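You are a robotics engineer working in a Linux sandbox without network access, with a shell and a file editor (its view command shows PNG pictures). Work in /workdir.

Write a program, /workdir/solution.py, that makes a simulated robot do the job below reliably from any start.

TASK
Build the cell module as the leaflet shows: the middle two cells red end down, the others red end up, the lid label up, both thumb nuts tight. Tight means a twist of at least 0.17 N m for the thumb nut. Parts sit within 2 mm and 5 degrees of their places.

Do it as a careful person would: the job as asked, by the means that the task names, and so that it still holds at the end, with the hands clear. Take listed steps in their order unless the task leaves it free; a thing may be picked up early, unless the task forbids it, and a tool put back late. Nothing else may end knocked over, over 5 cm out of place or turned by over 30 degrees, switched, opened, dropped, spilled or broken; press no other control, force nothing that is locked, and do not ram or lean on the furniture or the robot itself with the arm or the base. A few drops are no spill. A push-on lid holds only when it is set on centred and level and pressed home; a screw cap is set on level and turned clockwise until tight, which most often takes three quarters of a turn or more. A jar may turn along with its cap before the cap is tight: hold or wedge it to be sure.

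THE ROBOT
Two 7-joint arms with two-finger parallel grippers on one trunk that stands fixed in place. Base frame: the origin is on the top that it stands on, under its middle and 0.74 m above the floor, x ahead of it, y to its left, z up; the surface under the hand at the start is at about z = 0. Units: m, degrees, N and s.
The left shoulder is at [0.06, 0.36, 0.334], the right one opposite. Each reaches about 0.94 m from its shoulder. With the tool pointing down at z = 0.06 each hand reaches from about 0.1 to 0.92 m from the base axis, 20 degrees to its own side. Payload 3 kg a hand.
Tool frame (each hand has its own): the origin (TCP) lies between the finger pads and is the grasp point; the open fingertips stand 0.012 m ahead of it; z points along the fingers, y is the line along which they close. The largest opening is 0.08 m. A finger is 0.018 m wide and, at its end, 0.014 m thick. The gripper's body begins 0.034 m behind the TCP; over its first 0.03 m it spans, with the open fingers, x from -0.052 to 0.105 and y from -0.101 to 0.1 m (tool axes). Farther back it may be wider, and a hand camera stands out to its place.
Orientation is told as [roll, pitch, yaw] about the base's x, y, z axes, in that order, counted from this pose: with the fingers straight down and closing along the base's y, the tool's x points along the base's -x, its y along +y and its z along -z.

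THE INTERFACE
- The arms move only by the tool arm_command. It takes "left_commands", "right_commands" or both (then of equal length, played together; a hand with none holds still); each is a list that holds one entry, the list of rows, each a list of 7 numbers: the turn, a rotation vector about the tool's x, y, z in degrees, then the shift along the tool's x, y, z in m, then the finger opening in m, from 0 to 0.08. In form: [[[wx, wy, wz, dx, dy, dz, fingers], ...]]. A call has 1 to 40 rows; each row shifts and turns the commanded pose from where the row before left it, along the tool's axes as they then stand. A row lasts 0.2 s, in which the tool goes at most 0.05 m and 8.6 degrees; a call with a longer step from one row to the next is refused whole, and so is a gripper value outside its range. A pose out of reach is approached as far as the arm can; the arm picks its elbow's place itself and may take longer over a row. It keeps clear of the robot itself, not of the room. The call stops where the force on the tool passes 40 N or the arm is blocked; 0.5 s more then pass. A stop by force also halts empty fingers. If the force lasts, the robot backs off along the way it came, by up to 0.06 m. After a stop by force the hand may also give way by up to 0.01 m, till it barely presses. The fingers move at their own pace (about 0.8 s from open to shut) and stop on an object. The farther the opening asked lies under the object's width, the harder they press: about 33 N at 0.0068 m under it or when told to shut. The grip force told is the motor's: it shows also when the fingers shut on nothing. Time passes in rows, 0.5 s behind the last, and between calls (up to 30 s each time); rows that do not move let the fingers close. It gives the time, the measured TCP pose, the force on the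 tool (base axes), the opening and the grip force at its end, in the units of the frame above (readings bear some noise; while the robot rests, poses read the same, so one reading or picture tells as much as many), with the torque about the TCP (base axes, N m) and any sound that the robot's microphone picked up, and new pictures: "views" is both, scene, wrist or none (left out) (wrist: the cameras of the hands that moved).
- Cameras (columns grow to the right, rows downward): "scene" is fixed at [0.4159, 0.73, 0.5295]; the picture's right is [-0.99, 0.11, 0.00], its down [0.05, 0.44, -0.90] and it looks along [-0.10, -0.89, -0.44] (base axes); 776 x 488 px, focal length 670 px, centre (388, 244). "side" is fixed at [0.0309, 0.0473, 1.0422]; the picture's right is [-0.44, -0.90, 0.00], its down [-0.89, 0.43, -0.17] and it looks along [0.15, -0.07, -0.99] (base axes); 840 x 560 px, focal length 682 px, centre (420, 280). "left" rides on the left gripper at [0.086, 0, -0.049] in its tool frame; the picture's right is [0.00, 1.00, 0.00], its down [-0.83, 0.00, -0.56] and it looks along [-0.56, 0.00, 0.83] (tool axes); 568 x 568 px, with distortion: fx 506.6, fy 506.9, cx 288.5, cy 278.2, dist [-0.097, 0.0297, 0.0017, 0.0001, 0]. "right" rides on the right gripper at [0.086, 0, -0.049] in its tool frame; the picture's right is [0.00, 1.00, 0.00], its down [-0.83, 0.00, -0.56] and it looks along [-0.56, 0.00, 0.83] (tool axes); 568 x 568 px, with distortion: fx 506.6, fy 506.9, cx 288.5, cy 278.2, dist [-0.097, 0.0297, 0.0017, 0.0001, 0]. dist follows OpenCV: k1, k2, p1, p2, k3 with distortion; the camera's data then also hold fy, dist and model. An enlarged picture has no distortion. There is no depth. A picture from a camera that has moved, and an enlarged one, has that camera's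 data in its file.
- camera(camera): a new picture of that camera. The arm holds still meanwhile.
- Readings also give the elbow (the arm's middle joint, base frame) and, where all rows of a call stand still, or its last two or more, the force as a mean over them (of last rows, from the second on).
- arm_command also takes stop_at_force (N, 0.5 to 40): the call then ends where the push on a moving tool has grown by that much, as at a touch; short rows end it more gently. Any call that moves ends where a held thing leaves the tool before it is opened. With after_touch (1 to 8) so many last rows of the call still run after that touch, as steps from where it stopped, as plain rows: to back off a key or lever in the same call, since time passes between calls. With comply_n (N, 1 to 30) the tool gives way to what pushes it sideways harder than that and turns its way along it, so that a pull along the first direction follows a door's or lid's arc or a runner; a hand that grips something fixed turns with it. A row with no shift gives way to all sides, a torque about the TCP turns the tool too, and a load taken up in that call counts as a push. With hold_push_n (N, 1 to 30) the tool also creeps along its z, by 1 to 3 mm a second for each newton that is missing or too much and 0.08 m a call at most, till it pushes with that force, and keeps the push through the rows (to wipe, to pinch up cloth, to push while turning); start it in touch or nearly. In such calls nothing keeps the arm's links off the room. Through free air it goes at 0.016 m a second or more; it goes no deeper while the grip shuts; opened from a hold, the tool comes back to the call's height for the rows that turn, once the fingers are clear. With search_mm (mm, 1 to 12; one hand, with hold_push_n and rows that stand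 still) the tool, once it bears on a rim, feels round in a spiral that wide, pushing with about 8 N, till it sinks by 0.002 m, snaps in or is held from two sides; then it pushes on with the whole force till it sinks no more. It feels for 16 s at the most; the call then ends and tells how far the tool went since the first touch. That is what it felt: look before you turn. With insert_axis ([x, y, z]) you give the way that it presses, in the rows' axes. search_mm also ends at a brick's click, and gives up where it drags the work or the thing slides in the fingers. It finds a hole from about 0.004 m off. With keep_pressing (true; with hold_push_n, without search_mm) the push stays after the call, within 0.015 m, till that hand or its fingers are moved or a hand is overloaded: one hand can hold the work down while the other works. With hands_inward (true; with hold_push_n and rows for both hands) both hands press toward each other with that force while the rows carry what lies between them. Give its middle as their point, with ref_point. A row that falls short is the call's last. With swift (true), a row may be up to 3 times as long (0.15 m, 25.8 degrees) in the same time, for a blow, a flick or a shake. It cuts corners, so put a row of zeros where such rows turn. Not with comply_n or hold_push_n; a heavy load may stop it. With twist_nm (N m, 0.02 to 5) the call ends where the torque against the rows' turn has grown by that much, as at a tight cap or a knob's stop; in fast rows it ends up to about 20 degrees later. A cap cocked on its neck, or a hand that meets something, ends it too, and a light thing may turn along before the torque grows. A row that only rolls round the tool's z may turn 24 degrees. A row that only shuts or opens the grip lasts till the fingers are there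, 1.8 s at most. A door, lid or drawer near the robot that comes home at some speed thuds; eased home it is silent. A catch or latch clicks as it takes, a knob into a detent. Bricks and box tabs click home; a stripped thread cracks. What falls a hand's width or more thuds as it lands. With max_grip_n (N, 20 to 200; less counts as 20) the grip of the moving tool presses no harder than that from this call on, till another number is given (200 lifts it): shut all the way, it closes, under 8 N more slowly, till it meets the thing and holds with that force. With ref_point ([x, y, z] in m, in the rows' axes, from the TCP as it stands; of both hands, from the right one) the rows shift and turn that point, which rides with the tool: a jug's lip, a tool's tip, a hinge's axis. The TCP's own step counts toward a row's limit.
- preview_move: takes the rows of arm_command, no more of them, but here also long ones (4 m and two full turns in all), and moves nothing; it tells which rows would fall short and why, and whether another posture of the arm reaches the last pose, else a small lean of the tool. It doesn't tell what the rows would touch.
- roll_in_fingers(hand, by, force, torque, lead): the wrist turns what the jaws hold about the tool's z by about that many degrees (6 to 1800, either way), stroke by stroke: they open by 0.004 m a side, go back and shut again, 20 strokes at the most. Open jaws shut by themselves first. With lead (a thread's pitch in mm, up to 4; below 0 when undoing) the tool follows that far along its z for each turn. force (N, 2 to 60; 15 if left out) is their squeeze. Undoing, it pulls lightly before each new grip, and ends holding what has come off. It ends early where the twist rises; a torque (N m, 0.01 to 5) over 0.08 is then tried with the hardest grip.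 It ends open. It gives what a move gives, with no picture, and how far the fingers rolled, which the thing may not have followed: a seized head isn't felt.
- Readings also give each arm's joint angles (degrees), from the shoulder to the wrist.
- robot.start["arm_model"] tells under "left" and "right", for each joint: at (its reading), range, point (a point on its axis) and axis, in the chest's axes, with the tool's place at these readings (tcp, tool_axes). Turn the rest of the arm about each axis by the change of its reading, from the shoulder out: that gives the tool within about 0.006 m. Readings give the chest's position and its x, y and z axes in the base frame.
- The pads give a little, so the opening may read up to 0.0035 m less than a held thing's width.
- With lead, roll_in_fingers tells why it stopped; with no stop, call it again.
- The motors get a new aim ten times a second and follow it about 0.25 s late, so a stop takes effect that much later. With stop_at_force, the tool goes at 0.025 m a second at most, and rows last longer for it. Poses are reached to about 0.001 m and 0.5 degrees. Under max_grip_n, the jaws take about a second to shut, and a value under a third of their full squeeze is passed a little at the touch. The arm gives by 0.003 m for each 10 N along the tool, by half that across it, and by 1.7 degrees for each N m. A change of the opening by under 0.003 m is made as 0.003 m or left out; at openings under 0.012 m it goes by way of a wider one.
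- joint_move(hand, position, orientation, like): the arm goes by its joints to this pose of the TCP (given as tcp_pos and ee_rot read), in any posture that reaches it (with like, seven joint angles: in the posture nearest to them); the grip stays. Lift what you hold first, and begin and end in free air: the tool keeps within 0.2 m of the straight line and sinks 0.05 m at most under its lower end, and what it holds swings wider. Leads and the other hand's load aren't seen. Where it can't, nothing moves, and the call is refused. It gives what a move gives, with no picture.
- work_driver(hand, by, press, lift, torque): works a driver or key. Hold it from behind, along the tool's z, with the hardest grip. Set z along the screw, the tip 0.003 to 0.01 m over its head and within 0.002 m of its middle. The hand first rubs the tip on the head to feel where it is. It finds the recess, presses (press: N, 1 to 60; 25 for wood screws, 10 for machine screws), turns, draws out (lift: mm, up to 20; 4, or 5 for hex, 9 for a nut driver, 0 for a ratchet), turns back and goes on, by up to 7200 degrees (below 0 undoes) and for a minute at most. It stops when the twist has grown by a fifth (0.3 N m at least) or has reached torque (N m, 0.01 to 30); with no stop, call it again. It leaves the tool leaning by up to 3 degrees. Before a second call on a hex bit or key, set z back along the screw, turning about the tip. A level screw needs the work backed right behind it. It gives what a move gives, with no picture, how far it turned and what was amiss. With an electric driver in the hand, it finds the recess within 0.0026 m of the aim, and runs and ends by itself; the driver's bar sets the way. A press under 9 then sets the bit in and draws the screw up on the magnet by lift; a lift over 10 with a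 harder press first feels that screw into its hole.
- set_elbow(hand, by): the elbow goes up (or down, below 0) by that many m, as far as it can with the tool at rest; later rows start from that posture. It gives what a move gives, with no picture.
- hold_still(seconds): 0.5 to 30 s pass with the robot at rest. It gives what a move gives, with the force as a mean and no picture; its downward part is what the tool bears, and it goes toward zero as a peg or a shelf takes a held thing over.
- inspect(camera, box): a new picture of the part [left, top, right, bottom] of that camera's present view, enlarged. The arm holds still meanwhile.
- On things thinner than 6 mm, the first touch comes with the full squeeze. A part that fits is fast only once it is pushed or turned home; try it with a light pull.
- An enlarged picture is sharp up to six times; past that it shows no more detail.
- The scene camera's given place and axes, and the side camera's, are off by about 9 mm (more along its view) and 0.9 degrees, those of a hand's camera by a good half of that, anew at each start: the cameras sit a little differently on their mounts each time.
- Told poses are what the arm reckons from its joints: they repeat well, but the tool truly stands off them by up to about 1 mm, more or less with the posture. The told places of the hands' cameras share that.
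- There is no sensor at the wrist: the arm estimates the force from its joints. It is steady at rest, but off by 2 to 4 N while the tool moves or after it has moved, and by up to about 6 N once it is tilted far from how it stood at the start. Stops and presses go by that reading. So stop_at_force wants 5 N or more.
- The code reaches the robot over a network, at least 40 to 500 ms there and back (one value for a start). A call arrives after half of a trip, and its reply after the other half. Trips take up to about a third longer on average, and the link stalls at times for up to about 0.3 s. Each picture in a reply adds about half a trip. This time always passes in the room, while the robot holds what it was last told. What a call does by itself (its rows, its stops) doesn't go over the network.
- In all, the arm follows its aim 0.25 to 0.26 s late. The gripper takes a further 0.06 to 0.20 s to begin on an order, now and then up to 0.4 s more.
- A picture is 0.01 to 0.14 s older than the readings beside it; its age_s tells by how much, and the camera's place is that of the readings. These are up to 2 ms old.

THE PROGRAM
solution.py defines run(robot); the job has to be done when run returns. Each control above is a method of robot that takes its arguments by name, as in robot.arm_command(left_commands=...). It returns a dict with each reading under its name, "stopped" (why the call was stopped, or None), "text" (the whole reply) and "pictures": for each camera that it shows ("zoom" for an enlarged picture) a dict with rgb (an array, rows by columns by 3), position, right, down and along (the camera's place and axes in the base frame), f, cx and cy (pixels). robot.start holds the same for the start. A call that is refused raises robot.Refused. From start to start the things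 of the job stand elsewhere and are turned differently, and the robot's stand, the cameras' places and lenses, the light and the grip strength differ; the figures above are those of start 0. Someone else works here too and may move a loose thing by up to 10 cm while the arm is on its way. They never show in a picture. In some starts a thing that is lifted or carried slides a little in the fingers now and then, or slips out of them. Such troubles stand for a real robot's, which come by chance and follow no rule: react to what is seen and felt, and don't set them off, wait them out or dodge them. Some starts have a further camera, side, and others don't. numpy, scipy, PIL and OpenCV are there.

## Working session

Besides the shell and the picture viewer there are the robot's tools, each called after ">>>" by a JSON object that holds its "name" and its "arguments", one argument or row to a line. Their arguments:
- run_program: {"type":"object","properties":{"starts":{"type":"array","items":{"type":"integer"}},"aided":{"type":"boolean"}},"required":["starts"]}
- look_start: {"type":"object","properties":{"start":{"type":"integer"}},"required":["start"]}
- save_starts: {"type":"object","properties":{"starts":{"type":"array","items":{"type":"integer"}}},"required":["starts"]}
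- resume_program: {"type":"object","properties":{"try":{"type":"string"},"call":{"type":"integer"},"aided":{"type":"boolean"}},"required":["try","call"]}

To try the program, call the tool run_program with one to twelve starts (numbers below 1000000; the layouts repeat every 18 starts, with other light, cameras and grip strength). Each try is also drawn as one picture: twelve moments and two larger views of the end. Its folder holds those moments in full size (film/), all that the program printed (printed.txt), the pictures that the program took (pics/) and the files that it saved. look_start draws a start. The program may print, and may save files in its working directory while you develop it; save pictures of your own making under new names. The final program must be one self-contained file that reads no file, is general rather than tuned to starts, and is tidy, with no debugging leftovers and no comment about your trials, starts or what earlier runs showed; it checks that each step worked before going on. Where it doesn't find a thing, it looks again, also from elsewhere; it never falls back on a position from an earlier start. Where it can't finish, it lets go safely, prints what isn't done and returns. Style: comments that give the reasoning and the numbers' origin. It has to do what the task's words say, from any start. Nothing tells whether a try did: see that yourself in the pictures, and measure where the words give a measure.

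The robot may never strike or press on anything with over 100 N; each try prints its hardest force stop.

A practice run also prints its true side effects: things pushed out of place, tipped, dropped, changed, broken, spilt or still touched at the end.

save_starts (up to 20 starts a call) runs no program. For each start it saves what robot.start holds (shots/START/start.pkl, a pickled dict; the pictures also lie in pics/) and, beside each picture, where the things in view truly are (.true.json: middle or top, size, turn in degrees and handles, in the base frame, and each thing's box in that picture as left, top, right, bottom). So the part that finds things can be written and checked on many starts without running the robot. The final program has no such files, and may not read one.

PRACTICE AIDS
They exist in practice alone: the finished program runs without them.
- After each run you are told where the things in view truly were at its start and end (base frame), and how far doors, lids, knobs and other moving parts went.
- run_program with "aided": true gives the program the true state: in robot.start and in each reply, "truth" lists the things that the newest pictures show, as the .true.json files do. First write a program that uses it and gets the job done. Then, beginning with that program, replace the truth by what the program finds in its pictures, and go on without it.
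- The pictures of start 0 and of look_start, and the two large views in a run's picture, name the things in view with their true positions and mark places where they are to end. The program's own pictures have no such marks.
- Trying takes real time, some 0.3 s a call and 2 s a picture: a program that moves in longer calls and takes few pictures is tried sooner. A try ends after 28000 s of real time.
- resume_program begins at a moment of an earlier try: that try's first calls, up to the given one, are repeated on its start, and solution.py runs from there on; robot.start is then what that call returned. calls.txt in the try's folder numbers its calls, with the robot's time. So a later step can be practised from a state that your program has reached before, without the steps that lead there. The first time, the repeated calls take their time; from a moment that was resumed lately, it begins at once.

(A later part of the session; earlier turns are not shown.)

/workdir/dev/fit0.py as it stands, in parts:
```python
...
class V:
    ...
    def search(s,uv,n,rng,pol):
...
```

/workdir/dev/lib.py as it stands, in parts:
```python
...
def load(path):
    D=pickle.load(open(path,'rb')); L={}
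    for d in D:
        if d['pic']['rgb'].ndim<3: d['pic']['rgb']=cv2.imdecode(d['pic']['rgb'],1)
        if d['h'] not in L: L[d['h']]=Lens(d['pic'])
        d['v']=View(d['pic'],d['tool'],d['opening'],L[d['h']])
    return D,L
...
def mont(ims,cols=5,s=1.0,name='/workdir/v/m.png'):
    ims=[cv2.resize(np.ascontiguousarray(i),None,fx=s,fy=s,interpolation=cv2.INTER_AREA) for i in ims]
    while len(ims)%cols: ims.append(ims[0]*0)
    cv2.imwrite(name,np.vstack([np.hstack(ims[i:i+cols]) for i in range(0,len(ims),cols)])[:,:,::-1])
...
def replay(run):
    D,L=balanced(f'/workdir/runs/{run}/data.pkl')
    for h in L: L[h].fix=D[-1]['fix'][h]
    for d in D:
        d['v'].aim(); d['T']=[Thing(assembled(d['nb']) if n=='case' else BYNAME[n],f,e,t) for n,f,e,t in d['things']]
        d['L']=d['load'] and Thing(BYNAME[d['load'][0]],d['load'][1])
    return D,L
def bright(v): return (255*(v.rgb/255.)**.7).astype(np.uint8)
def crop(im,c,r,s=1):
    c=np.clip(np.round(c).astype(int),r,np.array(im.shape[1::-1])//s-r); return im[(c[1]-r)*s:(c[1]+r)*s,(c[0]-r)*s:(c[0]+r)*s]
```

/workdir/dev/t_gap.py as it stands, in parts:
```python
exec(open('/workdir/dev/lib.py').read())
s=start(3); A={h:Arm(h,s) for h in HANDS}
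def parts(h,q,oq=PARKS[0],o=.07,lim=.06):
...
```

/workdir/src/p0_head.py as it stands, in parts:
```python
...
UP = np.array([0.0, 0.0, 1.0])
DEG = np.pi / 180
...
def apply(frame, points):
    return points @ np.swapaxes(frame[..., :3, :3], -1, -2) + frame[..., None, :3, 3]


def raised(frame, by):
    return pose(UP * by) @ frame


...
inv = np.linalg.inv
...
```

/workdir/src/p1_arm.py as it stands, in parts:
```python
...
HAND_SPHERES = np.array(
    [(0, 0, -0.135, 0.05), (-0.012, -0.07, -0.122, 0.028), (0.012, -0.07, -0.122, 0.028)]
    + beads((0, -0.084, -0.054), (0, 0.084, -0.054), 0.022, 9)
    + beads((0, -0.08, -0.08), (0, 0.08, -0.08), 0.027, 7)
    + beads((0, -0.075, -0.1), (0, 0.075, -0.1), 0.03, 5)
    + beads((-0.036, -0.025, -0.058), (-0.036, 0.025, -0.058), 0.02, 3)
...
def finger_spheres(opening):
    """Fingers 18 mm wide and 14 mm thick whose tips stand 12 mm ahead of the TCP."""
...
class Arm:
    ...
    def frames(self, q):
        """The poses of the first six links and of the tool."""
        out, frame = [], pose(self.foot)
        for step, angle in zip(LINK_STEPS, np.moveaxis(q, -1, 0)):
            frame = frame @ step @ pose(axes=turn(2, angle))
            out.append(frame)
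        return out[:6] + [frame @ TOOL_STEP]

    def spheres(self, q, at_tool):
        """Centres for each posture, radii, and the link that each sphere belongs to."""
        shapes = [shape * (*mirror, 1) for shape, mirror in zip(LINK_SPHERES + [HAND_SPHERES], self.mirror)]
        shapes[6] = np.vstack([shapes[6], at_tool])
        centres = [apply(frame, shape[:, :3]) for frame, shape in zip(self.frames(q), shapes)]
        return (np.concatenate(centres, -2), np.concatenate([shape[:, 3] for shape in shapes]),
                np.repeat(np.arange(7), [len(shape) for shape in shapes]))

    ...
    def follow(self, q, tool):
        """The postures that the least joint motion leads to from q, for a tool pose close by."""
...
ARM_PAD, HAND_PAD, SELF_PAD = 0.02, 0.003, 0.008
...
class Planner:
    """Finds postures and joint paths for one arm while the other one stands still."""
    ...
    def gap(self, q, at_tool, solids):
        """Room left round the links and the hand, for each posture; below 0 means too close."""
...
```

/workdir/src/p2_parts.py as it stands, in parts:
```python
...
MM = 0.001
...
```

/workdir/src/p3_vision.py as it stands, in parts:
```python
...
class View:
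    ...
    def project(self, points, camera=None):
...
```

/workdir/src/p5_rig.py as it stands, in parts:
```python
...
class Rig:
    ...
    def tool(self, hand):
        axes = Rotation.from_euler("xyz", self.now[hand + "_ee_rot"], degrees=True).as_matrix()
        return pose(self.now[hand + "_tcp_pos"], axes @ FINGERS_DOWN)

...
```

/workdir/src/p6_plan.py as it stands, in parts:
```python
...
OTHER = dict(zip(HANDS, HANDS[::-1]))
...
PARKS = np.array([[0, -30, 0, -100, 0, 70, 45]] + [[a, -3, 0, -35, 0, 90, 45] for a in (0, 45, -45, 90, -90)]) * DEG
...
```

>>> {"name": "run_program", "arguments": {
  "starts": [3,7,12,13,4,9]
}}

```text
start 3: the program ran to its end; ended at 582 s after 266 calls; force stops 0; side effects: none; picture: runs/011_start3/film.png
truly, at the start (base frame, m): cell case middle [0.285, -0.055, 0.051], turned -91.0 degrees; battery cell middle [0.101, 0.123, 0.035], turned 79.0 degrees; battery cell middle [0.308, 0.225, 0.041], turned -97.0 degrees; battery cell middle [0.364, 0.269, 0.041], turned -97.0 degrees; battery cell middle [0.302, 0.176, 0.041], turned -97.0 degrees; battery cell middle [0.358, 0.219, 0.041], turned -97.0 degrees; battery cell middle [0.437, 0.116, 0.035], turned 167.0 degrees; contact plate middle [0.21, -0.252, 0.004], turned 65.0 degrees; module lid middle [0.358, -0.243, 0.006], turned 76.0 degrees; thumb nut middle [0.279, 0.093, 0.007], turned -135.0 degrees; thumb nut middle [0.429, 0.012, 0.007], turned 61.0 degrees; leaflet middle [0.59, -0.085, 0.133], turned -89.0 degrees; cell block middle [0.333, 0.222, 0.012], turned -97.0 degrees
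truly, at the end (base frame, m): cell case middle [0.285, -0.055, 0.051], turned -91.0 degrees; battery cell middle [0.101, 0.123, 0.035], turned 79.0 degrees; battery cell middle [0.308, 0.225, 0.041], turned -97.0 degrees; battery cell middle [0.364, 0.269, 0.041], turned -97.0 degrees; battery cell middle [0.302, 0.176, 0.041], turned -97.0 degrees; battery cell middle [0.358, 0.219, 0.041], turned -97.0 degrees; battery cell middle [0.437, 0.116, 0.035], turned 167.0 degrees; contact plate middle [0.21, -0.252, 0.004], turned 65.0 degrees; module lid middle [0.358, -0.243, 0.006], turned 76.0 degrees; thumb nut middle [0.279, 0.093, 0.007], turned -135.0 degrees; thumb nut middle [0.429, 0.012, 0.007], turned 61.0 degrees; leaflet middle [0.59, -0.085, 0.133], turned -89.0 degrees; cell block middle [0.333, 0.222, 0.012], turned -97.0 degrees
155

start 7: the program ran to its end; ended at 469 s after 232 calls; force stops 0; side effects: none; picture: runs/011_start7/film.png
truly, at the start (base frame, m): cell case middle [0.185, -0.081, 0.051], turned -38.0 degrees; battery cell middle [0.098, 0.019, 0.035], turned -82.0 degrees; battery cell middle [0.287, 0.032, 0.041], turned -89.0 degrees; battery cell middle [0.336, 0.083, 0.041], turned -89.0 degrees; battery cell middle [0.288, -0.018, 0.041], turned -89.0 degrees; battery cell middle [0.337, 0.033, 0.041], turned -89.0 degrees; battery cell middle [0.331, -0.087, 0.035], turned -69.0 degrees; contact plate middle [0.163, -0.219, 0.004], turned -23.0 degrees; module lid middle [0.227, -0.378, 0.006], turned 105.0 degrees; thumb nut middle [0.281, -0.092, 0.007], turned 82.0 degrees; thumb nut middle [0.343, -0.152, 0.007], turned 108.0 degrees; leaflet middle [0.559, -0.225, 0.133], turned -83.0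 degrees; cell block middle [0.312, 0.033, 0.012], turned -89.0 degrees
truly, at the end (base frame, m): cell case middle [0.185, -0.081, 0.051], turned -38.0 degrees; battery cell middle [0.098, 0.019, 0.035], turned -82.0 degrees; battery cell middle [0.287, 0.032, 0.041], turned -89.0 degrees; battery cell middle [0.336, 0.083, 0.041], turned -89.0 degrees; battery cell middle [0.288, -0.018, 0.041], turned -89.0 degrees; battery cell middle [0.337, 0.033, 0.041], turned -89.0 degrees; battery cell middle [0.331, -0.087, 0.035], turned -69.0 degrees; contact plate middle [0.163, -0.219, 0.004], turned -23.0 degrees; module lid middle [0.227, -0.378, 0.006], turned 105.0 degrees; thumb nut middle [0.281, -0.092, 0.007], turned 82.0 degrees; thumb nut middle [0.343, -0.152, 0.007], turned 108.0 degrees; cell block middle [0.312, 0.033, 0.012], turned -89.0 degrees
146

start 12: the program crashed; ended at 103 s after 54 calls; force stops 0; side effects: none; picture: runs/011_start12/film.png
truly, at the start (base frame, m): cell case middle [0.1, 0.119, 0.051], turned 11.0 degrees; battery cell middle [0.119, 0.26, 0.035], turned 8.0 degrees; battery cell middle [0.243, 0.172, 0.041], turned -88.0 degrees; battery cell middle [0.291, 0.224, 0.041], turned -88.0 degrees; battery cell middle [0.245, 0.122, 0.041], turned -88.0 degrees; battery cell middle [0.293, 0.174, 0.041], turned -88.0 degrees; battery cell middle [0.401, 0.112, 0.035], turned -79.0 degrees; contact plate middle [0.183, -0.183, 0.004], turned -93.0 degrees; module lid middle [0.326, -0.216, 0.006], turned -103.0 degrees; thumb nut middle [0.268, 0.066, 0.007], turned 179.0 degrees; thumb nut middle [0.394, 0.023, 0.007], turned -71.0 degrees; leaflet middle [0.546, -0.013, 0.133], turned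 -86.0 degrees; cell block middle [0.268, 0.173, 0.012], turned -88.0 degrees
truly, at the end (base frame, m): cell case middle [0.1, 0.119, 0.051], turned 11.0 degrees; battery cell middle [0.119, 0.26, 0.035], turned 8.0 degrees; battery cell middle [0.243, 0.172, 0.041], turned -88.0 degrees; battery cell middle [0.291, 0.224, 0.041], turned -88.0 degrees; battery cell middle [0.245, 0.122, 0.041], turned -88.0 degrees; battery cell middle [0.293, 0.174, 0.041], turned -88.0 degrees; battery cell middle [0.401, 0.112, 0.035], turned -79.0 degrees; contact plate middle [0.183, -0.183, 0.004], turned -93.0 degrees; module lid middle [0.326, -0.216, 0.006], turned -103.0 degrees; thumb nut middle [0.268, 0.066, 0.007], turned 179.0 degrees; thumb nut middle [0.394, 0.023, 0.007], turned -71.0 degrees; cell block middle [0.268, 0.173, 0.012], turned -88.0 degrees
Traceback (most recent call last):
  File "solution.py", line 1869, in run
    job=Job(robot); job.survey(); rig=job.rig; A=rig.arms
                    ~~~~~~~~~~^^
  File "solution.py", line 1524, in survey
    views += self.calibrate(hand)
             ~~~~~~~~~~~~~~^^^^^^
  File "solution.py", line 1548, in calibrate
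    self.go(stand)
    ~~~~~~~^^^^^^^
  File "solution.py", line 1393, in go
    self.travel(OTHER[stand.hand], stand.park)
    ~~~~~~~~~~~^^^^^^^^^^^^^^^^^^^^^^^^^^^^^^^
  File "solution.py", line 1389, in travel
    rig.swing(hand, path)
    ~~~~~~~~~^^^^^^^^^^^^
  File "solution.py", line 1111, in swing
    raise Setback(f"a move was refused: {refusal}") from None
<run_path>.Setback: a move was refused: it found no way there; nothing moved

start 13: the program ran to its end; ended at 501 s after 267 calls; force stops 0; side effects: none; picture: runs/011_start13/film.png
truly, at the start (base frame, m): cell case middle [0.222, -0.132, 0.051], turned -78.0 degrees; battery cell middle [0.116, 0.168, 0.035], turned -179.0 degrees; battery cell middle [0.304, 0.191, 0.041], turned -89.0 degrees; battery cell middle [0.353, 0.241, 0.041], turned -89.0 degrees; battery cell middle [0.305, 0.141, 0.041], turned -89.0 degrees; battery cell middle [0.354, 0.191, 0.041], turned -89.0 degrees; battery cell middle [0.429, 0.07, 0.035], turned 151.0 degrees; contact plate middle [0.186, 0.042, 0.004], turned -48.0 degrees; module lid middle [0.32, -0.068, 0.006], turned -100.0 degrees; thumb nut middle [0.4, -0.011, 0.007], turned -85.0 degrees; thumb nut middle [0.411, -0.139, 0.007], turned 59.0 degrees; leaflet middle [0.571, -0.085, 0.133], turned -93.0 degrees; cell block middle [0.329, 0.191, 0.012], turned -89.0 degrees
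truly, at the end (base frame, m): cell case middle [0.222, -0.132, 0.051], turned -78.0 degrees; battery cell middle [0.116, 0.168, 0.035], turned -179.0 degrees; battery cell middle [0.304, 0.191, 0.041], turned -89.0 degrees; battery cell middle [0.353, 0.241, 0.041], turned -89.0 degrees; battery cell middle [0.305, 0.141, 0.041], turned -89.0 degrees; battery cell middle [0.354, 0.191, 0.041], turned -89.0 degrees; battery cell middle [0.429, 0.07, 0.035], turned 151.0 degrees; contact plate middle [0.186, 0.042, 0.004], turned -48.0 degrees; module lid middle [0.32, -0.068, 0.006], turned -100.0 degrees; thumb nut middle [0.4, -0.011, 0.007], turned -85.0 degrees; thumb nut middle [0.411, -0.139, 0.007], turned 59.0 degrees; cell block middle [0.329, 0.191, 0.012], turned -89.0 degrees; leaflet middle [0.571, -0.085, 0.133], turned -93.0 degrees
157

start 4: the program ran to its end; ended at 396 s after 204 calls; force stops 1, the hardest at 40 N; side effects: none; picture: runs/011_start4/film.png
truly, at the start (base frame, m): cell case middle [0.15, -0.065, 0.051], turned -179.0 degrees; battery cell middle [0.196, 0.193, 0.035], turned 144.0 degrees; battery cell middle [0.262, 0.158, 0.041], turned -96.0 degrees; battery cell middle [0.317, 0.203, 0.041], turned -96.0 degrees; battery cell middle [0.257, 0.109, 0.041], turned -96.0 degrees; battery cell middle [0.312, 0.153, 0.041], turned -96.0 degrees; battery cell middle [0.252, 0.015, 0.035], turned 29.0 degrees; contact plate middle [0.206, -0.192, 0.004], turned 171.0 degrees; module lid middle [0.347, -0.134, 0.006], turned -72.0 degrees; thumb nut middle [0.302, -0.03, 0.007], turned 75.0 degrees; thumb nut middle [0.391, -0.03, 0.007], turned 70.0 degrees; leaflet middle [0.528, 0.005, 0.133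], turned -88.0 degrees; cell block middle [0.287, 0.156, 0.012], turned -96.0 degrees
truly, at the end (base frame, m): cell case middle [0.15, -0.065, 0.051], turned -179.0 degrees; battery cell middle [0.196, 0.193, 0.035], turned 144.0 degrees; battery cell middle [0.262, 0.158, 0.041], turned -96.0 degrees; battery cell middle [0.317, 0.203, 0.041], turned -96.0 degrees; battery cell middle [0.257, 0.109, 0.041], turned -96.0 degrees; battery cell middle [0.312, 0.153, 0.041], turned -96.0 degrees; battery cell middle [0.252, 0.015, 0.035], turned 29.0 degrees; contact plate middle [0.206, -0.192, 0.004], turned 171.0 degrees; module lid middle [0.347, -0.134, 0.006], turned -72.0 degrees; thumb nut middle [0.302, -0.03, 0.007], turned 75.0 degrees; thumb nut middle [0.391, -0.03, 0.007], turned 70.0 degrees; cell block middle [0.287, 0.156, 0.012], turned -96.0 degrees
a move was stopped: stopped (right hand): the force on the tool passed its limit at 40 N (the readings are from after the stop); the commanded pose is now the measured one
109

start 9: the program ran to its end; ended at 478 s after 230 calls; force stops 1, the hardest at 42 N; side effects: none; picture: runs/011_start9/film.png
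truly, at the start (base frame, m): cell case middle [0.128, 0.085, 0.051], turned -72.0 degrees; battery cell middle [0.193, 0.19, 0.035], turned 10.0 degrees; battery cell middle [0.299, 0.169, 0.041], turned -96.0 degrees; battery cell middle [0.354, 0.213, 0.041], turned -96.0 degrees; battery cell middle [0.294, 0.119, 0.041], turned -96.0 degrees; battery cell middle [0.349, 0.164, 0.041], turned -96.0 degrees; battery cell middle [0.279, -0.033, 0.035], turned -176.0 degrees; contact plate middle [0.266, -0.186, 0.004], turned 101.0 degrees; module lid middle [0.384, -0.2, 0.006], turned -140.0 degrees; thumb nut middle [0.283, 0.015, 0.007], turned -69.0 degrees; thumb nut middle [0.4, -0.059, 0.007], turned 92.0 degrees; leaflet middle [0.596, -0.021, 0.133], turned -99.0 degrees; cell block middle [0.324, 0.166, 0.012], turned -96.0 degrees
truly, at the end (base frame, m): cell case middle [0.128, 0.085, 0.051], turned -72.0 degrees; battery cell middle [0.193, 0.19, 0.035], turned 10.0 degrees; battery cell middle [0.299, 0.169, 0.041], turned -96.0 degrees; battery cell middle [0.354, 0.213, 0.041], turned -96.0 degrees; battery cell middle [0.294, 0.119, 0.041], turned -96.0 degrees; battery cell middle [0.349, 0.164, 0.041], turned -96.0 degrees; battery cell middle [0.279, -0.033, 0.035], turned -176.0 degrees; contact plate middle [0.266, -0.186, 0.004], turned 101.0 degrees; module lid middle [0.384, -0.2, 0.006], turned -140.0 degrees; thumb nut middle [0.283, 0.015, 0.007], turned -69.0 degrees; thumb nut middle [0.4, -0.059, 0.007], turned 92.0 degrees; cell block middle [0.324, 0.166, 0.012], turned -96.0 degrees; leaflet middle [0.596, -0.021, 0.133], turned -99.0 degrees
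a move was stopped: stopped (right hand): the force on the tool passed its limit at 42 N (the readings are from after the stop); the commanded pose is now the measured one
128
```

```bash
cd /workdir; cat > dev/t_self.py <<'EOF'
sys_argv=__import__('sys').argv; sys_argv.append('x')
exec(open('/workdir/dev/t_gap.py').read())
import re,collections
R=[]
for k in (3,7,13,4,9):
    for r in pickle.load(open(f'runs/011_start{k}/self.pkl','rb')): r['s']=k; R.append(r)
def mn(h,qs,oq):
    P=Planner(A[h],A[OTHER[h]],oq,[]); g=P.gap(qs,finger_spheres(.06),[])+SELF_PAD; return g
if len(sys_argv)<3:
  for r in R:
    if r['k']=='move' and r['why']:
        qs=np.linspace(r['a'],r['b'],30); g=mn(r['h'],qs,r['oq']); i=g.argmin()
        print(r['s'],r['h'][0],'C' if r['oq'][3]>-1 else 'F',r['why'][7:22],'i',i,'|',parts(r['h'],qs[i],r['oq'],.06,.04),'| END',parts(r['h'],r['b'],r['oq'],.06,.04))
  ok=[(mn(r['h'],r['b'][None],r['oq'])[0],r) for r in R if r['k']=='move' and not r['why']]
  print(len(ok))
  for g,r in sorted(ok,key=lambda x:x[0])[:28]: print('ok',r['h'][0],parts(r['h'],r['b'],r['oq'],.06,.03),'qerr %.0f'%(np.abs(r['end']-r['b']).max()/DEG))
  print('qerr',sorted([round(np.abs(r['end']-r['b']).max()/DEG) for g,r in ok])[-25:])
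EOF
python3 dev/t_self.py; grep -n stopped runs/011_start4/calls.txt runs/011_start9/calls.txt; ls runs/011_start4/film
```

```text
3 l F was refused: it i 29 | arm 9(l5#3,L1) slack 21 | END arm 9(l5#3,L1) slack 21
3 l F was refused: it i 0 |  slack 58 | END  slack 26
3 l C was refused: it i 29 | arm 3(l4#4,L1) slack 9 | END arm 3(l4#4,L1) slack 9
3 l C was refused: it i 0 |  slack 56 | END  slack 5
3 l C was refused: it i 29 | arm 1(l4#4,L1) slack 58 | END arm 1(l4#4,L1) slack 58
3 l C was refused: it i 28 | mast 6(l4) arm 0(l5#2,L1) slack 52 | END mast 5(l4) arm 1(l5#2,L1) slack 53
3 r F was refused: it i 28 | arm 3(l4#4,L1) slack 53 | END arm 3(l4#4,L1) slack 51
3 r F was refused: it i 29 | arm 4(l4#4,L1) slack 48 | END arm 4(l4#4,L1) slack 48
3 r C was refused: it i 29 | arm 3(l4#4,L1) slack 58 | END arm 3(l4#4,L1) slack 58
3 r C was refused: it i 29 | arm 3(l4#4,L1) slack 53 | END arm 3(l4#4,L1) slack 53
7 l F was refused: it i 22 | mast 10(l4) self 23(l6#30,l1) slack 7 | END mast 18(l4) own 28(l6) self 36(l6#30,l1) slack 3
7 l F was refused: it i 29 | arm 9(l4#4,L1) slack 60 | END arm 9(l4#4,L1) slack 60
7 l F was refused: it i 29 | arm 4(l4#4,L1) slack 62 | END arm 4(l4#4,L1) slack 62
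7 l F was refused: it i 29 | arm 2(l4#4,L1) slack 66 | END arm 2(l4#4,L1) slack 66
7 r F was refused: it i 29 | mast 3(l4) arm 5(l6#2,L1) slack 51 | END mast 3(l4) arm 5(l6#2,L1) slack 51
7 r F was refused: it i 29 | arm 1(l4#4,L1) slack 47 | END arm 1(l4#4,L1) slack 47
7 r C was refused: it i 29 | arm 11(l5#3,L1) slack 24 | END arm 11(l5#3,L1) slack 24
13 l F was refused: it i 29 | arm 3(l4#4,L1) slack 56 | END arm 3(l4#4,L1) slack 56
13 l F was refused: it i 29 | arm 7(l4#4,L1) slack 28 | END arm 7(l4#4,L1) slack 28
13 l F was refused: it i 29 | oth 34(l6) arm 9(l5#3,L1) slack 10 | END oth 34(l6) arm 9(l5#3,L1) slack 10
13 l C was refused: it i 29 | arm 1(l4#4,L1) slack 62 | END arm 1(l4#4,L1) slack 62
13 r F was refused: it i 29 | arm 2(l4#4,L1) slack 56 | END arm 2(l4#4,L1) slack 56
13 r F was refused: it i 29 | arm 3(l4#4,L1) slack 25 | END arm 3(l4#4,L1) slack 25
13 r F was refused: it i 29 | mast 4(l4) arm 2(l5#3,L1) slack 45 | END mast 4(l4) arm 2(l5#3,L1) slack 45
4 l F was refused: it i 2 | arm 9(l4#4,L1) slack 65 | END  slack 46
4 l F was refused: it i 29 | arm 2(l4#4,L1) slack 47 | END arm 2(l4#4,L1) slack 47
4 l F was refused: it i 29 | arm 5(l4#4,L1) slack 66 | END arm 5(l4#4,L1) slack 66
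4 l F was refused: it i 29 | arm 6(l5#2,L1) slack 61 | END arm 6(l5#2,L1) slack 61
4 r F was refused: it i 29 | arm 4(l4#4,L1) slack 49 | END arm 4(l4#4,L1) slack 49
4 r C was refused: it i 29 | arm 2(l4#4,L1) slack 4 | END arm 2(l4#4,L1) slack 4
4 r C was refused: it i 29 | arm 14(l6#1,L0) slack 35 | END arm 14(l6#1,L0) slack 35
4 r C was refused: it i 29 | arm 4(l4#4,L1) slack 61 | END arm 4(l4#4,L1) slack 61
9 l F was refused: it i 29 | arm 8(l5#3,L1) slack 46 | END arm 8(l5#3,L1) slack 46
9 r F was refused: it i 29 | mast 28(l4) arm 7(l6#2,L1) slack 44 | END mast 28(l4) arm 7(l6#2,L1) slack 44
9 r C was refused: it i 29 | arm 0(l4#4,L1) slack 32 | END arm 0(l4#4,L1) slack 32
443
ok r mast -0(l4) slack 40 qerr 0
ok l arm 0(l4#4,L1) slack 39 qerr 1
ok l mast 0(l4) slack 41 qerr 0
ok r mast 1(l4) slack 17 qerr 2
ok r mast 1(l4) slack 39 qerr 2
ok r mast 1(l4) slack 32 qerr 0
ok r mast 1(l4) slack 3 qerr 1
ok r mast 1(l4) slack 39 qerr 1
ok r mast 2(l6) slack 3 qerr 1
ok r mast 2(l5) slack 36 qerr 3
ok l arm 3(l4#3,L1) slack 24 qerr 4
ok r mast 3(l4) slack 23 qerr 0
ok l arm 3(l4#4,L1) slack 54 qerr 1
ok l mast 3(l4) slack 30 qerr 1
ok r mast 3(l4) arm 19(l6#12,L0) slack 51 qerr 1
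ok l mast 3(l5) slack 26 qerr 1
ok r mast 3(l4) slack 27 qerr 2
ok r mast 4(l4) slack 33 qerr 1
ok r mast 4(l4) slack 13 qerr 1
ok r mast 4(l4) slack 40 qerr 2
ok r mast 4(l5) slack 6 qerr 2
ok l self 4(l4#3,l0) slack 4 qerr 4
ok l mast 4(l4) slack 32 qerr 2
ok l mast 4(l4) slack 41 qerr 0
ok r mast 5(l4) slack 36 qerr 1
ok l mast 5(l4) slack 40 qerr 0
ok r mast 5(l4) slack 40 qerr 2
ok l mast 6(l4) slack 35 qerr 1
qerr [6, 7, 7, 7, 8, 8, 8, 8, 8, 9, 9, 9, 9, 9, 9, 10, 11, 12, 12, 14, 18, 18, 22, 30, 33]
00_0s.png
01_18s.png
02_37s.png
03_55s.png
04_95s.png
05_117s.png
06_174s.png
07_207s.png
08_246s.png
09_296s.png
10_351s.png
11_396s.png
```

```bash
cd /workdir && cat > dev/t_self2.py <<'EOF'
__import__('sys').argv+=['x','y']
exec(open('/workdir/dev/t_self.py').read())
for k in (4,9):
    last=None
    for r in R:
        if r['s']!=k: continue
        key=(r['h'],tuple(np.round(r['oq']/DEG/5).astype(int)*5))
        if key!=last: print(k,r['h'],'oq',np.round(r['oq']/DEG),'a',np.round(r['a']/DEG),'prev end',prev if last else None)
        last=key; prev=np.round(r.get('end',r['a'])/DEG)
C=collections.Counter()
for r in R:
    if r['k']!='prev': continue
    h=r['h']; q=r['a']; qs=[]
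    for u in np.arange(1,r['n']+1)/r['n']: q=A[h].follow(q[None],raised(r['top'],u*(r['low'][2,3]-r['top'][2,3])))[0]; qs.append(q)
    g=mn(h,np.array(qs),r['oq']); m=re.search(r'\(row (\d+): ([^;]*);',r['txt'])
    if m: i=int(m.group(1))-1; print('SHORT',h[0],i,m.group(2)[-22:],'z %.3f'%A[h].frames(qs[i])[-1][2,3],parts(h,qs[i],r['oq'],.06,.05))
    else: r['g']=g.min(); r['qm']=qs[g.argmin()]
for r in sorted([r for r in R if 'g' in r],key=lambda r:r['g'])[:22]: print('ok',r['h'][0],parts(r['h'],r['qm'],r['oq'],.06,.02),r['txt'][:20])
EOF
python3 dev/t_self2.py
```

```text
4 left oq [   0.  -30.   -0. -100.    0.   70.   45.] a [   2.  -30.   -1. -100.   -0.   70.   45.] prev end None
4 right oq [  -0.  -30.    0. -100.   -0.   70.   45.] a [  -1.  -30.    0. -100.    0.   70.   45.] prev end [  -4.  -25.   49. -168. -147.  194.   49.]
4 right oq [-38.  -3.  -6. -36.  -1.  90.  45.] a [  -0.  -30.    0. -100.    0.   70.   45.] prev end [  57.   50.   23.  -74.  -22.  110. -146.]
9 left oq [  -0.  -30.    0. -100.    0.   70.   45.] a [  -1.  -30.    1. -100.    0.   70.   45.] prev end None
9 right oq [   1.  -30.   -1. -100.   -0.   70.   45.] a [   0.  -30.    0. -100.    0.   70.   45.] prev end [  66.   -6.   -3. -163.  157.  206.  -15.]
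9 right oq [  1.  -3.  -1. -36.  -0.  90.  45.] a [   0.  -30.    0. -100.   -0.   70.   45.] prev end [ 103.  -15.   -4. -170.  112.  170.   94.]
SHORT l 7  meet the robot's body z 0.113 oth 41(l6) arm 13(l4#4,L1) slack 59
SHORT l 10  meet the robot's body z 0.104 oth 42(l6) arm 12(l4#3,L1) slack 28
SHORT l 7  meet the robot's body z 0.113 oth 36(l6) arm 32(l6#12,L0) slack 26
SHORT l 6  meet the robot's body z 0.116 oth 40(l6) arm 10(l6#23,L0) slack 64
SHORT l 11  meet the robot's body z 0.100 mast 18(l4) oth 27(l6) arm 24(l6#30,L0) slack 29
SHORT l 10  meet the robot's body z 0.103 mast 9(l4) oth 22(l6) arm 25(l5#3,L1) slack 46
SHORT r 29  meet the robot's body z 0.044 foot 15(l6) brk -9(l6) mast -2(l4) slack 35
SHORT r 25  meet the robot's body z 0.058 oth 30(l6) arm 23(l6#30,L0) slack 37
SHORT r 7  meet the robot's body z 0.113 own 44(l6) self 25(l6#18,l0) slack 4
SHORT r 17  meet the robot's body z 0.082 mast -4(l4) oth 26(l6) arm 33(l6#30,L0) slack 40
SHORT r 6  meet the robot's body z 0.116 mast 32(l4) self -4(l5#2,l1) slack 4
SHORT r 15  meet the robot's body z 0.088 own 45(l6) self 18(l4#3,l1) slack 5
SHORT l 11  meet the robot's body z 0.100 oth 23(l6) arm 19(l5#2,L1) slack 29
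SHORT l 8  meet the robot's body z 0.110 mast 35(l4) oth 39(l6) arm 37(l6#11,L0) slack 41
SHORT l 27  meet the robot's body z 0.051 foot 22(l6) brk -20(l6) mast -4(l5) slack 10
SHORT r 38  meet the robot's body z 0.017 foot 3(l6) brk -9(l6) mast 12(l6) slack 29
SHORT r 10  meet the robot's body z 0.103 mast 11(l4) oth 29(l6) arm 23(l6#26,L0) slack 52
SHORT r 30  meet the robot's body z 0.042 oth 9(l6) arm 43(l6#24,L0) slack 50
SHORT r 7  meet the robot's body z 0.113 oth 45(l6) arm 33(l6#19,L0) slack 47
SHORT r 19  meet the robot's body z 0.076 brk 21(l6) mast -6(l5) slack 8
SHORT r 6  meet the robot's body z 0.116 mast 4(l4) oth 39(l6) arm 16(l6#1,L0) slack 51
SHORT r 38  meet the robot's body z 0.017 foot -10(l6) brk -3(l6) mast 15(l4) slack 10
SHORT r 30  meet the robot's body z 0.041 mast 38(l4) oth 21(l6) arm 33(l6#2,L0) slack 49
SHORT l 19  meet the robot's body z 0.076 oth 18(l6) arm 36(l5#2,L1) slack 46
SHORT l 26 the arm is stretched z 0.055 arm 4(l4#3,L1) slack 18
SHORT l 6  meet the robot's body z 0.116 oth 40(l6) arm 24(l6#23,L0) slack 42
SHORT l 39  meet the robot's body z 0.015 foot 10(l6) brk 7(l6) mast -4(l4) slack 18
SHORT l 15  meet the robot's body z 0.088 mast 4(l4) oth 20(l6) arm 30(l5#2,L1) slack 37
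SHORT r 17  meet the robot's body z 0.082 oth 32(l6) arm 20(l4#4,L0) slack 23
SHORT r 7  meet the robot's body z 0.113 oth 24(l6) arm 32(l4#4,L1) slack 58
SHORT l 1  meet the robot's body z 0.132 self 5(l5#2,l0) slack 6
SHORT r 22  meet the robot's body z 0.066 oth 19(l6) arm 27(l4#4,L1) slack 54
SHORT r 5  meet the robot's body z 0.119 oth 40(l6) arm 30(l6#11,L0) slack 63
SHORT r 14  meet the robot's body z 0.091 oth 37(l6) arm 14(l4#4,L1) slack 64
SHORT r 7  meet the robot's body z 0.113 oth 38(l6) arm 38(l6#11,L0) slack 48
SHORT r 26  meet the robot's body z 0.054 foot 23(l6) brk -3(l6) mast 1(l4) slack 8
SHORT l 5  meet the robot's body z 0.119 own 42(l6) self 23(l6#2,l1) slack 7
SHORT l 39  meet the robot's body z 0.013 foot 3(l6) brk -8(l6) mast 26(l6) slack 9
SHORT l 12  meet the robot's body z 0.097 own 26(l6) self 30(l6#23,l0) slack 10
SHORT r 18  meet the robot's body z 0.079 oth 35(l6) arm 41(l6#30,L0) slack 29
SHORT r 22  meet the robot's body z 0.067 oth 28(l6) arm 36(l6#30,L0) slack 33
SHORT r 35  meet the robot's body z 0.026 foot 11(l6) brk -2(l6) mast -7(l6) slack 14
SHORT r 26  meet the robot's body z 0.054 foot 22(l6) brk -10(l6) mast -6(l6) slack 25
SHORT r 36  meet the robot's body z 0.023 foot 12(l6) brk -4(l6) mast -5(l4) slack 37
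SHORT r 38  meet the robot's body z 0.017 foot 1(l6) brk -12(l6) mast -4(l4) slack 11
ok r mast -21(l3) slack 29 every row is in reac
ok r brk -20(l6) slack 9 every row is in reac
ok r foot 19(l6) brk -19(l6) mast 10(l4) slack 38 every row is in reac
ok l foot 11(l6) brk -19(l6) slack 32 every row is in reac
ok l brk -18(l6) slack 24 every row is in reac
ok l foot 17(l6) brk -18(l6) slack 28 every row is in reac
ok r brk 9(l6) mast -18(l4) slack 10 every row is in reac
ok l brk 8(l6) mast -18(l4) slack 11 every row is in reac
ok l self -18(l4#3,l0) slack 5 every row is in reac
ok r mast -17(l4) slack 27 every row is in reac
ok l brk -16(l6) slack 25 every row is in reac
ok r foot 18(l6) brk -16(l6) slack 30 every row is in reac
ok r brk -3(l6) mast -16(l4) slack 28 every row is in reac
ok l foot 2(l6) brk -15(l6) mast 10(l4) slack 40 every row is in reac
ok r brk -15(l6) slack 24 every row is in reac
ok r brk -15(l6) slack 33 every row is in reac
ok l foot 20(l6) brk -15(l6) mast -2(l6) slack 41 every row is in reac
ok r foot 0(l6) brk -14(l6) mast 3(l6) slack 12 every row is in reac
ok r mast -14(l4) slack 36 every row is in reac
ok r brk -13(l6) mast 2(l4) slack 21 every row is in reac
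ok l mast -13(l4) slack 10 every row is in reac
ok r brk -12(l6) mast 17(l4) slack 35 every row is in reac
```

```bash
cd /workdir && cat > dev/t_self3.py <<'EOF'
__import__('sys').argv+=['x','y']
exec(open('/workdir/dev/t_self.py').read())
rows=[]
for r in R:
    if r['k']!='prev': continue
    h=r['h']; m=re.search(r'\(row (\d+): ([^;]*);',r['txt']); i=int(m.group(1))-2 if m else r['n']-1
    T=raised(r['top'],(i+1)/r['n']*(r['low'][2,3]-r['top'][2,3]))
    for who in (h,OTHER[h]):
        f=A[who].foot; loc=apply(inv(T),(f+UP*.14)[None])[0]
        sh=HAND_SPHERES*(*A[h].mirror[6],1); c=apply(T,sh[:,:3])-f; d=np.hypot(c[:,0],c[:,1])-sh[:,3]; j=d.argmin()
        if d[j]<.125: rows.append((d[j],'SHORT' if m else 'ok','own' if who==h else 'oth',h[0],j,np.round(c[j]*1e3).astype(int).tolist(),'tcpz %.0f'%(T[2,3]*1e3),'foot in tool xy',np.round(loc[:2]*1e3).astype(int).tolist(),'lean %.0f'%(np.arcsin(T[2,0])/DEG)))
for x in sorted(rows): print('%.0f'%(x[0]*1e3),*x[1:])
EOF
python3 dev/t_self3.py; python3 - <<'EOF'
import cv2,numpy as np
ims=[cv2.imread(f'/workdir/runs/011_start4/film/{n}') for n in('06_174s.png','07_207s.png','08_246s.png','09_296s.png')]
print(ims[0].shape)
EOF
awk '{print}' runs/011_start4/calls.txt | sed -n 105,125p | tr '\n' ';'
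```

```text
71 SHORT oth l 23 [98, 24, 217] tcpz 119 foot in tool xy [63, -163] lean -10
74 SHORT oth r 1 [-1, -102, 236] tcpz 119 foot in tool xy [-88, -152] lean 10
83 SHORT oth r 26 [-19, -102, 163] tcpz 106 foot in tool xy [-133, 59] lean -0
85 SHORT oth r 30 [106, 8, 149] tcpz 61 foot in tool xy [171, -26] lean 30
85 SHORT own r 11 [107, 4, 168] tcpz 116 foot in tool xy [-55, 172] lean -10
85 SHORT oth l 30 [-17, 106, 155] tcpz 103 foot in tool xy [181, -50] lean 0
86 SHORT oth l 23 [98, 61, 218] tcpz 119 foot in tool xy [96, -140] lean -0
87 SHORT oth l 30 [56, 93, 155] tcpz 103 foot in tool xy [184, 46] lean 0
88 SHORT own l 3 [14, -110, 172] tcpz 122 foot in tool xy [-3, 194] lean 20
90 SHORT oth r 11 [99, -52, 168] tcpz 122 foot in tool xy [39, 178] lean 30
90 SHORT own l 18 [86, 80, 178] tcpz 101 foot in tool xy [28, -195] lean -10
91 SHORT oth r 1 [104, -58, 237] tcpz 116 foot in tool xy [-107, -107] lean -10
91 SHORT oth r 2 [37, -114, 237] tcpz 116 foot in tool xy [95, -156] lean 0
93 SHORT oth l 3 [73, 88, 168] tcpz 116 foot in tool xy [98, 130] lean 10
94 SHORT oth r 2 [-17, -121, 162] tcpz 44 foot in tool xy [111, -144] lean -10
94 SHORT oth r 30 [52, -104, 151] tcpz 85 foot in tool xy [164, -84] lean 10
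95 ok oth r 24 [10, -115, 71] tcpz 13 foot in tool xy [-141, -72] lean 0
96 SHORT oth l 30 [-49, 108, 143] tcpz 91 foot in tool xy [200, -32] lean 0
97 SHORT oth l 11 [-71, 95, 159] tcpz 106 foot in tool xy [-95, -149] lean -10
97 SHORT oth l 11 [109, 48, 162] tcpz 116 foot in tool xy [41, -187] lean 30
97 SHORT oth l 11 [30, 115, 163] tcpz 113 foot in tool xy [60, -179] lean 20
98 SHORT oth r 30 [98, -68, 148] tcpz 70 foot in tool xy [174, -71] lean 20
98 SHORT oth r 11 [79, -91, 166] tcpz 116 foot in tool xy [80, 159] lean 20
99 SHORT oth r 24 [103, -59, 157] tcpz 94 foot in tool xy [-147, -53] lean -10
99 SHORT oth r 24 [50, -108, 108] tcpz 45 foot in tool xy [-155, -55] lean -10
99 SHORT oth l 18 [70, 105, 157] tcpz 79 foot in tool xy [21, -205] lean -10
101 SHORT oth r 18 [51, -117, 144] tcpz 69 foot in tool xy [-23, 206] lean 20
101 ok oth r 12 [11, -127, 82] tcpz 13 foot in tool xy [5, -205] lean 30
101 ok oth r 30 [6, -123, 102] tcpz 14 foot in tool xy [202, 50] lean 30
101 ok oth r 26 [103, -64, 72] tcpz 14 foot in tool xy [-155, 48] lean -0
101 ok oth r 18 [19, -127, 89] tcpz 14 foot in tool xy [31, 208] lean 20
103 SHORT oth r 30 [121, -29, 134] tcpz 82 foot in tool xy [159, -101] lean 0
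103 SHORT oth l 3 [125, 4, 153] tcpz 107 foot in tool xy [88, 146] lean 30
103 ok own r 18 [61, 115, 89] tcpz 14 foot in tool xy [-2, 209] lean 20
104 ok oth r 2 [-22, -130, 136] tcpz 14 foot in tool xy [131, -125] lean 10
104 ok oth r 18 [61, -116, 94] tcpz 14 foot in tool xy [-85, 180] lean -0
104 ok oth r 12 [127, -35, 94] tcpz 14 foot in tool xy [-60, -197] lean 0
105 ok oth r 18 [42, -125, 94] tcpz 14 foot in tool xy [-64, 195] lean -0
105 ok oth l 18 [-16, 131, 93] tcpz 13 foot in tool xy [-73, -190] lean -0
106 SHORT oth r 3 [119, -45, 131] tcpz 85 foot in tool xy [79, -178] lean 30
106 ok own l 19 [8, -136, 100] tcpz 14 foot in tool xy [-22, 202] lean 30
108 ok oth l 30 [-32, 126, 67] tcpz 14 foot in tool xy [209, -42] lean 0
108 ok oth r 23 [1, -138, 107] tcpz 13 foot in tool xy [-87, 164] lean 20
108 ok oth r 18 [64, -119, 92] tcpz 14 foot in tool xy [-43, 205] lean 10
109 ok oth l 23 [126, -59, 112] tcpz 14 foot in tool xy [90, -175] lean -10
111 ok own l 23 [13, -140, 99] tcpz 13 foot in tool xy [-35, -201] lean 30
111 ok oth r 18 [43, -131, 93] tcpz 13 foot in tool xy [-4, 218] lean -0
111 ok oth l 12 [118, 72, 94] tcpz 14 foot in tool xy [-23, 216] lean 0
112 ok oth l 0 [8, 162, 140] tcpz 14 foot in tool xy [-146, -47] lean 20
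113 ok oth l 3 [79, 109, 64] tcpz 14 foot in tool xy [78, 207] lean 20
113 ok oth l 24 [132, -14, 72] tcpz 14 foot in tool xy [-166, 53] lean -0
113 ok oth l 30 [-12, 134, 101] tcpz 13 foot in tool xy [213, -51] lean 30
113 ok oth l 11 [119, 64, 67] tcpz 14 foot in tool xy [-73, -204] lean -10
113 ok oth r 3 [-6, -135, 67] tcpz 14 foot in tool xy [108, -178] lean 10
113 ok oth r 23 [132, -56, 114] tcpz 14 foot in tool xy [-136, 122] lean -0
114 ok oth r 23 [-5, -144, 100] tcpz 14 foot in tool xy [-72, 172] lean 30
115 ok oth l 18 [2, 141, 89] tcpz 14 foot in tool xy [-17, -217] lean 20
115 ok own l 18 [127, -62, 89] tcpz 14 foot in tool xy [13, -222] lean 20
115 ok oth r 18 [104, -96, 94] tcpz 14 foot in tool xy [62, 207] lean -0
115 ok oth r 1 [106, -96, 136] tcpz 14 foot in tool xy [-114, -170] lean -0
116 ok oth r 18 [47, -135, 92] tcpz 14 foot in tool xy [42, 219] lean 10
116 ok oth l 0 [84, 143, 140] tcpz 14 foot in tool xy [-156, -13] lean 20
116 ok oth l 23 [121, 82, 114] tcpz 14 foot in tool xy [125, -150] lean -0
116 ok oth r 18 [-2, -143, 93] tcpz 13 foot in tool xy [-72, 204] lean 0
116 ok oth l 18 [47, 135, 94] tcpz 14 foot in tool xy [-25, -221] lean -0
116 ok oth r 1 [135, -52, 132] tcpz 14 foot in tool xy [-109, -174] lean 10
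116 SHORT own r 23 [16, 145, 212] tcpz 119 foot in tool xy [-151, 132] lean 20
117 ok oth l 11 [79, 114, 60] tcpz 14 foot in tool xy [126, -180] lean 30
117 ok oth l 30 [72, 119, 67] tcpz 14 foot in tool xy [171, -110] lean 0
117 ok oth l 2 [142, 32, 132] tcpz 14 foot in tool xy [108, 176] lean -10
117 ok oth r 11 [-22, -138, 63] tcpz 13 foot in tool xy [55, 220] lean 20
118 ok oth r 12 [140, -36, 92] tcpz 14 foot in tool xy [37, -217] lean -10
118 ok oth r 11 [55, -129, 67] tcpz 14 foot in tool xy [133, 153] lean 10
118 ok own r 0 [41, 163, 146] tcpz 13 foot in tool xy [-164, 30] lean 10
119 ok oth l 12 [130, 66, 94] tcpz 14 foot in tool xy [71, 207] lean 0
119 ok oth l 30 [54, 130, 66] tcpz 14 foot in tool xy [227, 2] lean -0
120 ok oth l 11 [138, -32, 60] tcpz 14 foot in tool xy [143, -160] lean 30
121 ok oth r 30 [-32, -139, 66] tcpz 13 foot in tool xy [217, -57] lean -0
121 ok oth l 12 [43, 142, 94] tcpz 14 foot in tool xy [41, 222] lean -0
122 ok oth r 2 [40, -144, 131] tcpz 13 foot in tool xy [124, -165] lean -10
122 ok oth r 3 [116, -85, 67] tcpz 14 foot in tool xy [77, -212] lean 10
122 ok oth l 23 [45, 145, 114] tcpz 14 foot in tool xy [-137, -141] lean 0
122 ok oth r 19 [36, -148, 100] tcpz 14 foot in tool xy [-12, -222] lean 30
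123 ok oth l 18 [150, -5, 94] tcpz 14 foot in tool xy [53, -220] lean -0
124 SHORT own l 1 [125, 86, 244] tcpz 135 foot in tool xy [-179, 131] lean 20
124 ok oth l 3 [79, 123, 60] tcpz 14 foot in tool xy [111, 205] lean 30
124 ok oth r 30 [120, -84, 81] tcpz 14 foot in tool xy [240, 8] lean 10
124 ok oth r 23 [116, -102, 114] tcpz 14 foot in tool xy [-129, 160] lean 0
(400, 640, 3)
105 225.2 s joint_move;106 225.4 s preview_move;107 227.7 s joint_move;108 230.0 s joint_move;109 230.2 s preview_move;110 232.3 s joint_move;111 234.3 s joint_move;112 236.3 s joint_move;113 238.3 s joint_move;114 241.0 s joint_move;115 243.2 s joint_move;116 243.3 s preview_move;117 246.0 s joint_move;118 248.5 s joint_move;119 251.0 s joint_move;120 252.2 s joint_move;121 253.4 s hold_still;122 256.0 s joint_move;123 257.9 s joint_move;124 260.0 s joint_move;125 261.9 s joint_move;
```

```bash
cd /workdir && cat > dev/t_self4.py <<'EOF'
__import__('sys').argv+=['x','y']
exec(open('/workdir/dev/t_self.py').read())
for r in R:
    if r['k']!='move': continue
    h=r['h']; qs=np.linspace(r['a'],r['b'],30); g=mn(h,qs,r['oq']); e=np.abs(r['end']-r['b']).max()/DEG
    if r['why'] and (g.min()>.02 or 0<g.argmin()<25) or not r['why'] and e>11:
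        T=A[h].frames(qs)[-1][:,:3,3]
        print(r['why'] and r['why'][20:50],h,np.round(r['a']/DEG),np.round(r['b']/DEG),'end',np.round(r['end']/DEG),T[0],T[-1],'dev %.2f'%np.linalg.norm(T-np.linspace(T[0],T[-1],30),axis=1).max())
for p in PARKS: 
    c,r,l=A['right'].spheres(p,finger_spheres(.08)); print(A['right'].frames(p)[-1][:3,3],(c[:,1]-r).min(),(c[:,0]-r).min())
D,L=load('runs/010_start3/data.pkl')
for i in range(9,20): print(i,D[i]['h'],np.round(D[i]['q'][D[i]['h']]/DEG),D[i]['clock'])
EOF
python3 dev/t_self4.py; tail -8 runs/011_start12/calls.txt
```

```text
it found no way there; nothing left [  87.  -41.   85. -108.   48.  125.  153.] [ 82.  73.  84. -79.  88. 127. 119.] end [ 85.  16.  84. -94.  68. 126. 136.] [-0.58   0.273  0.42 ] [-0.518  0.906  0.528] dev 0.22
it found no way there; nothing left [ -48.  -20.  -72. -118.   -2.  124.   15.] [-157.  -94.   -7. -144.  -97.  133.  138.] end [ -26.   45. -153. -131.   52.  126.    7.] [-0.246 -0.116  0.405] [-0.068  0.471  0.828] dev 0.23
it found no way there; nothing left [ -11.  -40.  -37. -153.  -30.   93.   81.] [ -13.  -76.  -87. -171.  -64.   65.   76.] end [ -11.  -40.  -37. -153.  -30.   93.   81.] [0.204 0.116 0.287] [0.038 0.225 0.13 ] dev 0.06
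None right [  87.   16.   -2. -132.  -13.  155.  -91.] [  99.   -4.  -27. -131. -126.   75.  -40.] end [  85.   -3.  -13. -130. -125.   76.  -39.] [0.106 0.187 0.137] [0.401 0.081 0.564] dev 0.11
None left [ -97.    4.   24. -142.    0.  148.  117.] [-111.   -2.   39. -152.  -14.  123.   28.] end [ -94.   -2.   21. -152.  -15.  123.   28.] [ 0.208 -0.099  0.167] [0.119 0.046 0.138] dev 0.01
None right [ 22.   7.  20. -97. -15.  98.  76.] [ 36.  39.  37.  -9.  -0. 162. -44.] end [ 19.  22.  42. -42.  28. 176. -62.] [ 0.533 -0.017  0.425] [0.546 0.045 1.023] dev 0.19
None right [  -8.  -44.  107. -129.   57.  128. -126.] [  36.  -28.   79.  -24.  -30.  106. -118.] end [  35.  -32.   63.  -26.  -12.  109. -121.] [-0.025  0.153  0.137] [-0.316 -0.222  1.088] dev 0.30
None right [  35.  -32.   63.  -26.  -12.  109. -121.] [ 41.  40. 114. -23. -16. 118. -95.] end [  38.   33.   88.  -23.   14.  118. -100.] [-0.316 -0.221  1.089] [0.174 0.182 1.02 ] dev 0.06
None right [  74.    4.    3. -150.  -20.  160.  108.] [  16.    0.   24. -118.  -26.  145.  134.] end [  38.    0.    2. -118.  -26.  145.  133.] [0.153 0.088 0.137] [0.56  0.033 0.403] dev 0.06
it found no way there; nothing left [-74.  38.   0. -95.  27. 134. 129.] [-104.   -9.   36. -128.   -6.  159.  117.] end [-74.  38.   0. -95.  27. 134. 129.] [ 0.294 -0.296  0.137] [ 0.289 -0.209  0.427] dev 0.04
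None left [ -78.   12.   -2. -136.    1.  148.  198.] [-138.    1.   61. -150.  -10.  142.  202.] end [-126.    1.   49. -150.  -10.  142.  201.] [ 0.148 -0.14   0.137] [ 0.146 -0.033  0.137] dev 0.01
None right [  77.   11.    1. -140.  -18.  157.  -76.] [  86.   -0.  -14. -147.   25.  170.   50.] end [  74.   -0.   -2. -147.   26.  170.   49.] [0.17  0.136 0.137] [0.24  0.124 0.212] dev 0.01
[ 0.394 -0.36   0.651] -0.4898 -0.11309999999999998
[ 0.481 -0.36   0.988] -0.4898 -0.011927926110905311
[ 0.358 -0.062  0.988] -0.4692974746830583 -0.04959747468305833
[ 0.358 -0.658  0.988] -0.7068980404756509 -0.04959747468305833
[0.06  0.062 0.988] -0.43162792611090534 -0.0751
[ 0.06  -0.781  0.988] -0.7941826534075116 -0.07010000000000001
9 left [ -89.  -58.   42. -139.   35.   89.  177.] 86.0
10 right [  62.  -10.   -6. -145.   -2.  136. -152.] 108.0
11 right [  48.   -9.    2. -154.    1.  145. -101.] 112.5
12 right [  43.  -30.    0. -164.    0.  134.  -17.] 117.8
13 right [  55.  -16.    4. -162.    2.  145.  117.] 124.2
14 left [ -59.   -2.   -6. -146.   -0.  144.   -5.] 132.1
15 left [ -58.  -12.    3. -148.    1.  136.   94.] 137.8
16 left [ -52.    6.   -7. -136.    1.  141.  181.] 143.1
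17 left [ -50.    7.  -14. -125.    2.  132.  235.] 147.6
18 right [  60.   17.    5. -119.   -2.  136.   53.] 181.9
19 right [  46.  -13.    6. -158.    2.  145.   52.] 197.3
46 71.3 s joint_move
47 72.5 s hold_still
48 72.7 s camera
49 94.7 s joint_move
50 97.8 s joint_move
51 100.8 s joint_move
52 102.0 s hold_still
53 102.2 s camera
```

```bash
cd /workdir && cat > dev/t_load2.py <<'EOF'
exec(open('/workdir/dev/lib.py').read())
D,L=replay('010_start3'); ims=[]
def over(i,frame,rings,c,r=62,s=4):
    v=D[i]['v']; im=cv2.resize(bright(v),None,fx=s,fy=s,interpolation=cv2.INTER_CUBIC); a=np.arange(0,360,7.5)*DEG
    for (R,z),col in zip(rings,[(0,255,255),(255,0,255),(255,255,255),(255,0,0),(0,0,255)]):
        for u in v.project(apply(v.tool@frame,np.c_[R*np.cos(a),R*np.sin(a),z+0*a]*MM)): cv2.circle(im,tuple(np.round((u+.5)*s-.5).astype(int)),1,col,-1)
    ims.append(crop(im,v.project(apply(v.tool@frame,np.array([[0,0,c*MM]]))[0]),r,s))
U=D[27]['L'].frame; Dn=D[19]['L'].frame; N=D[76]['L'].frame
over(27,U,[(10.5,-33.8),(9.6,-35)],-30); over(27,U,[(10.5,27),(10.5,33.5),(4,35)],28); over(76,N,[(12.2,2.9),(11.5,13),(3.8,13),(12.2,12.3)],8,62)
over(19,Dn,[(10.5,33.5),(10.5,27)],28); over(19,Dn,[(10.5,-33.5),(8.5,-35)],-28); over(82,D[82]['L'].frame,[(12.2,2.9),(11.5,13),(3.8,13),(12.2,12.3)],8,62)
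mont(ims,3,.9)
EOF
rm -f v/m.png; python3 dev/t_load2.py
```

```text
(no output)
```

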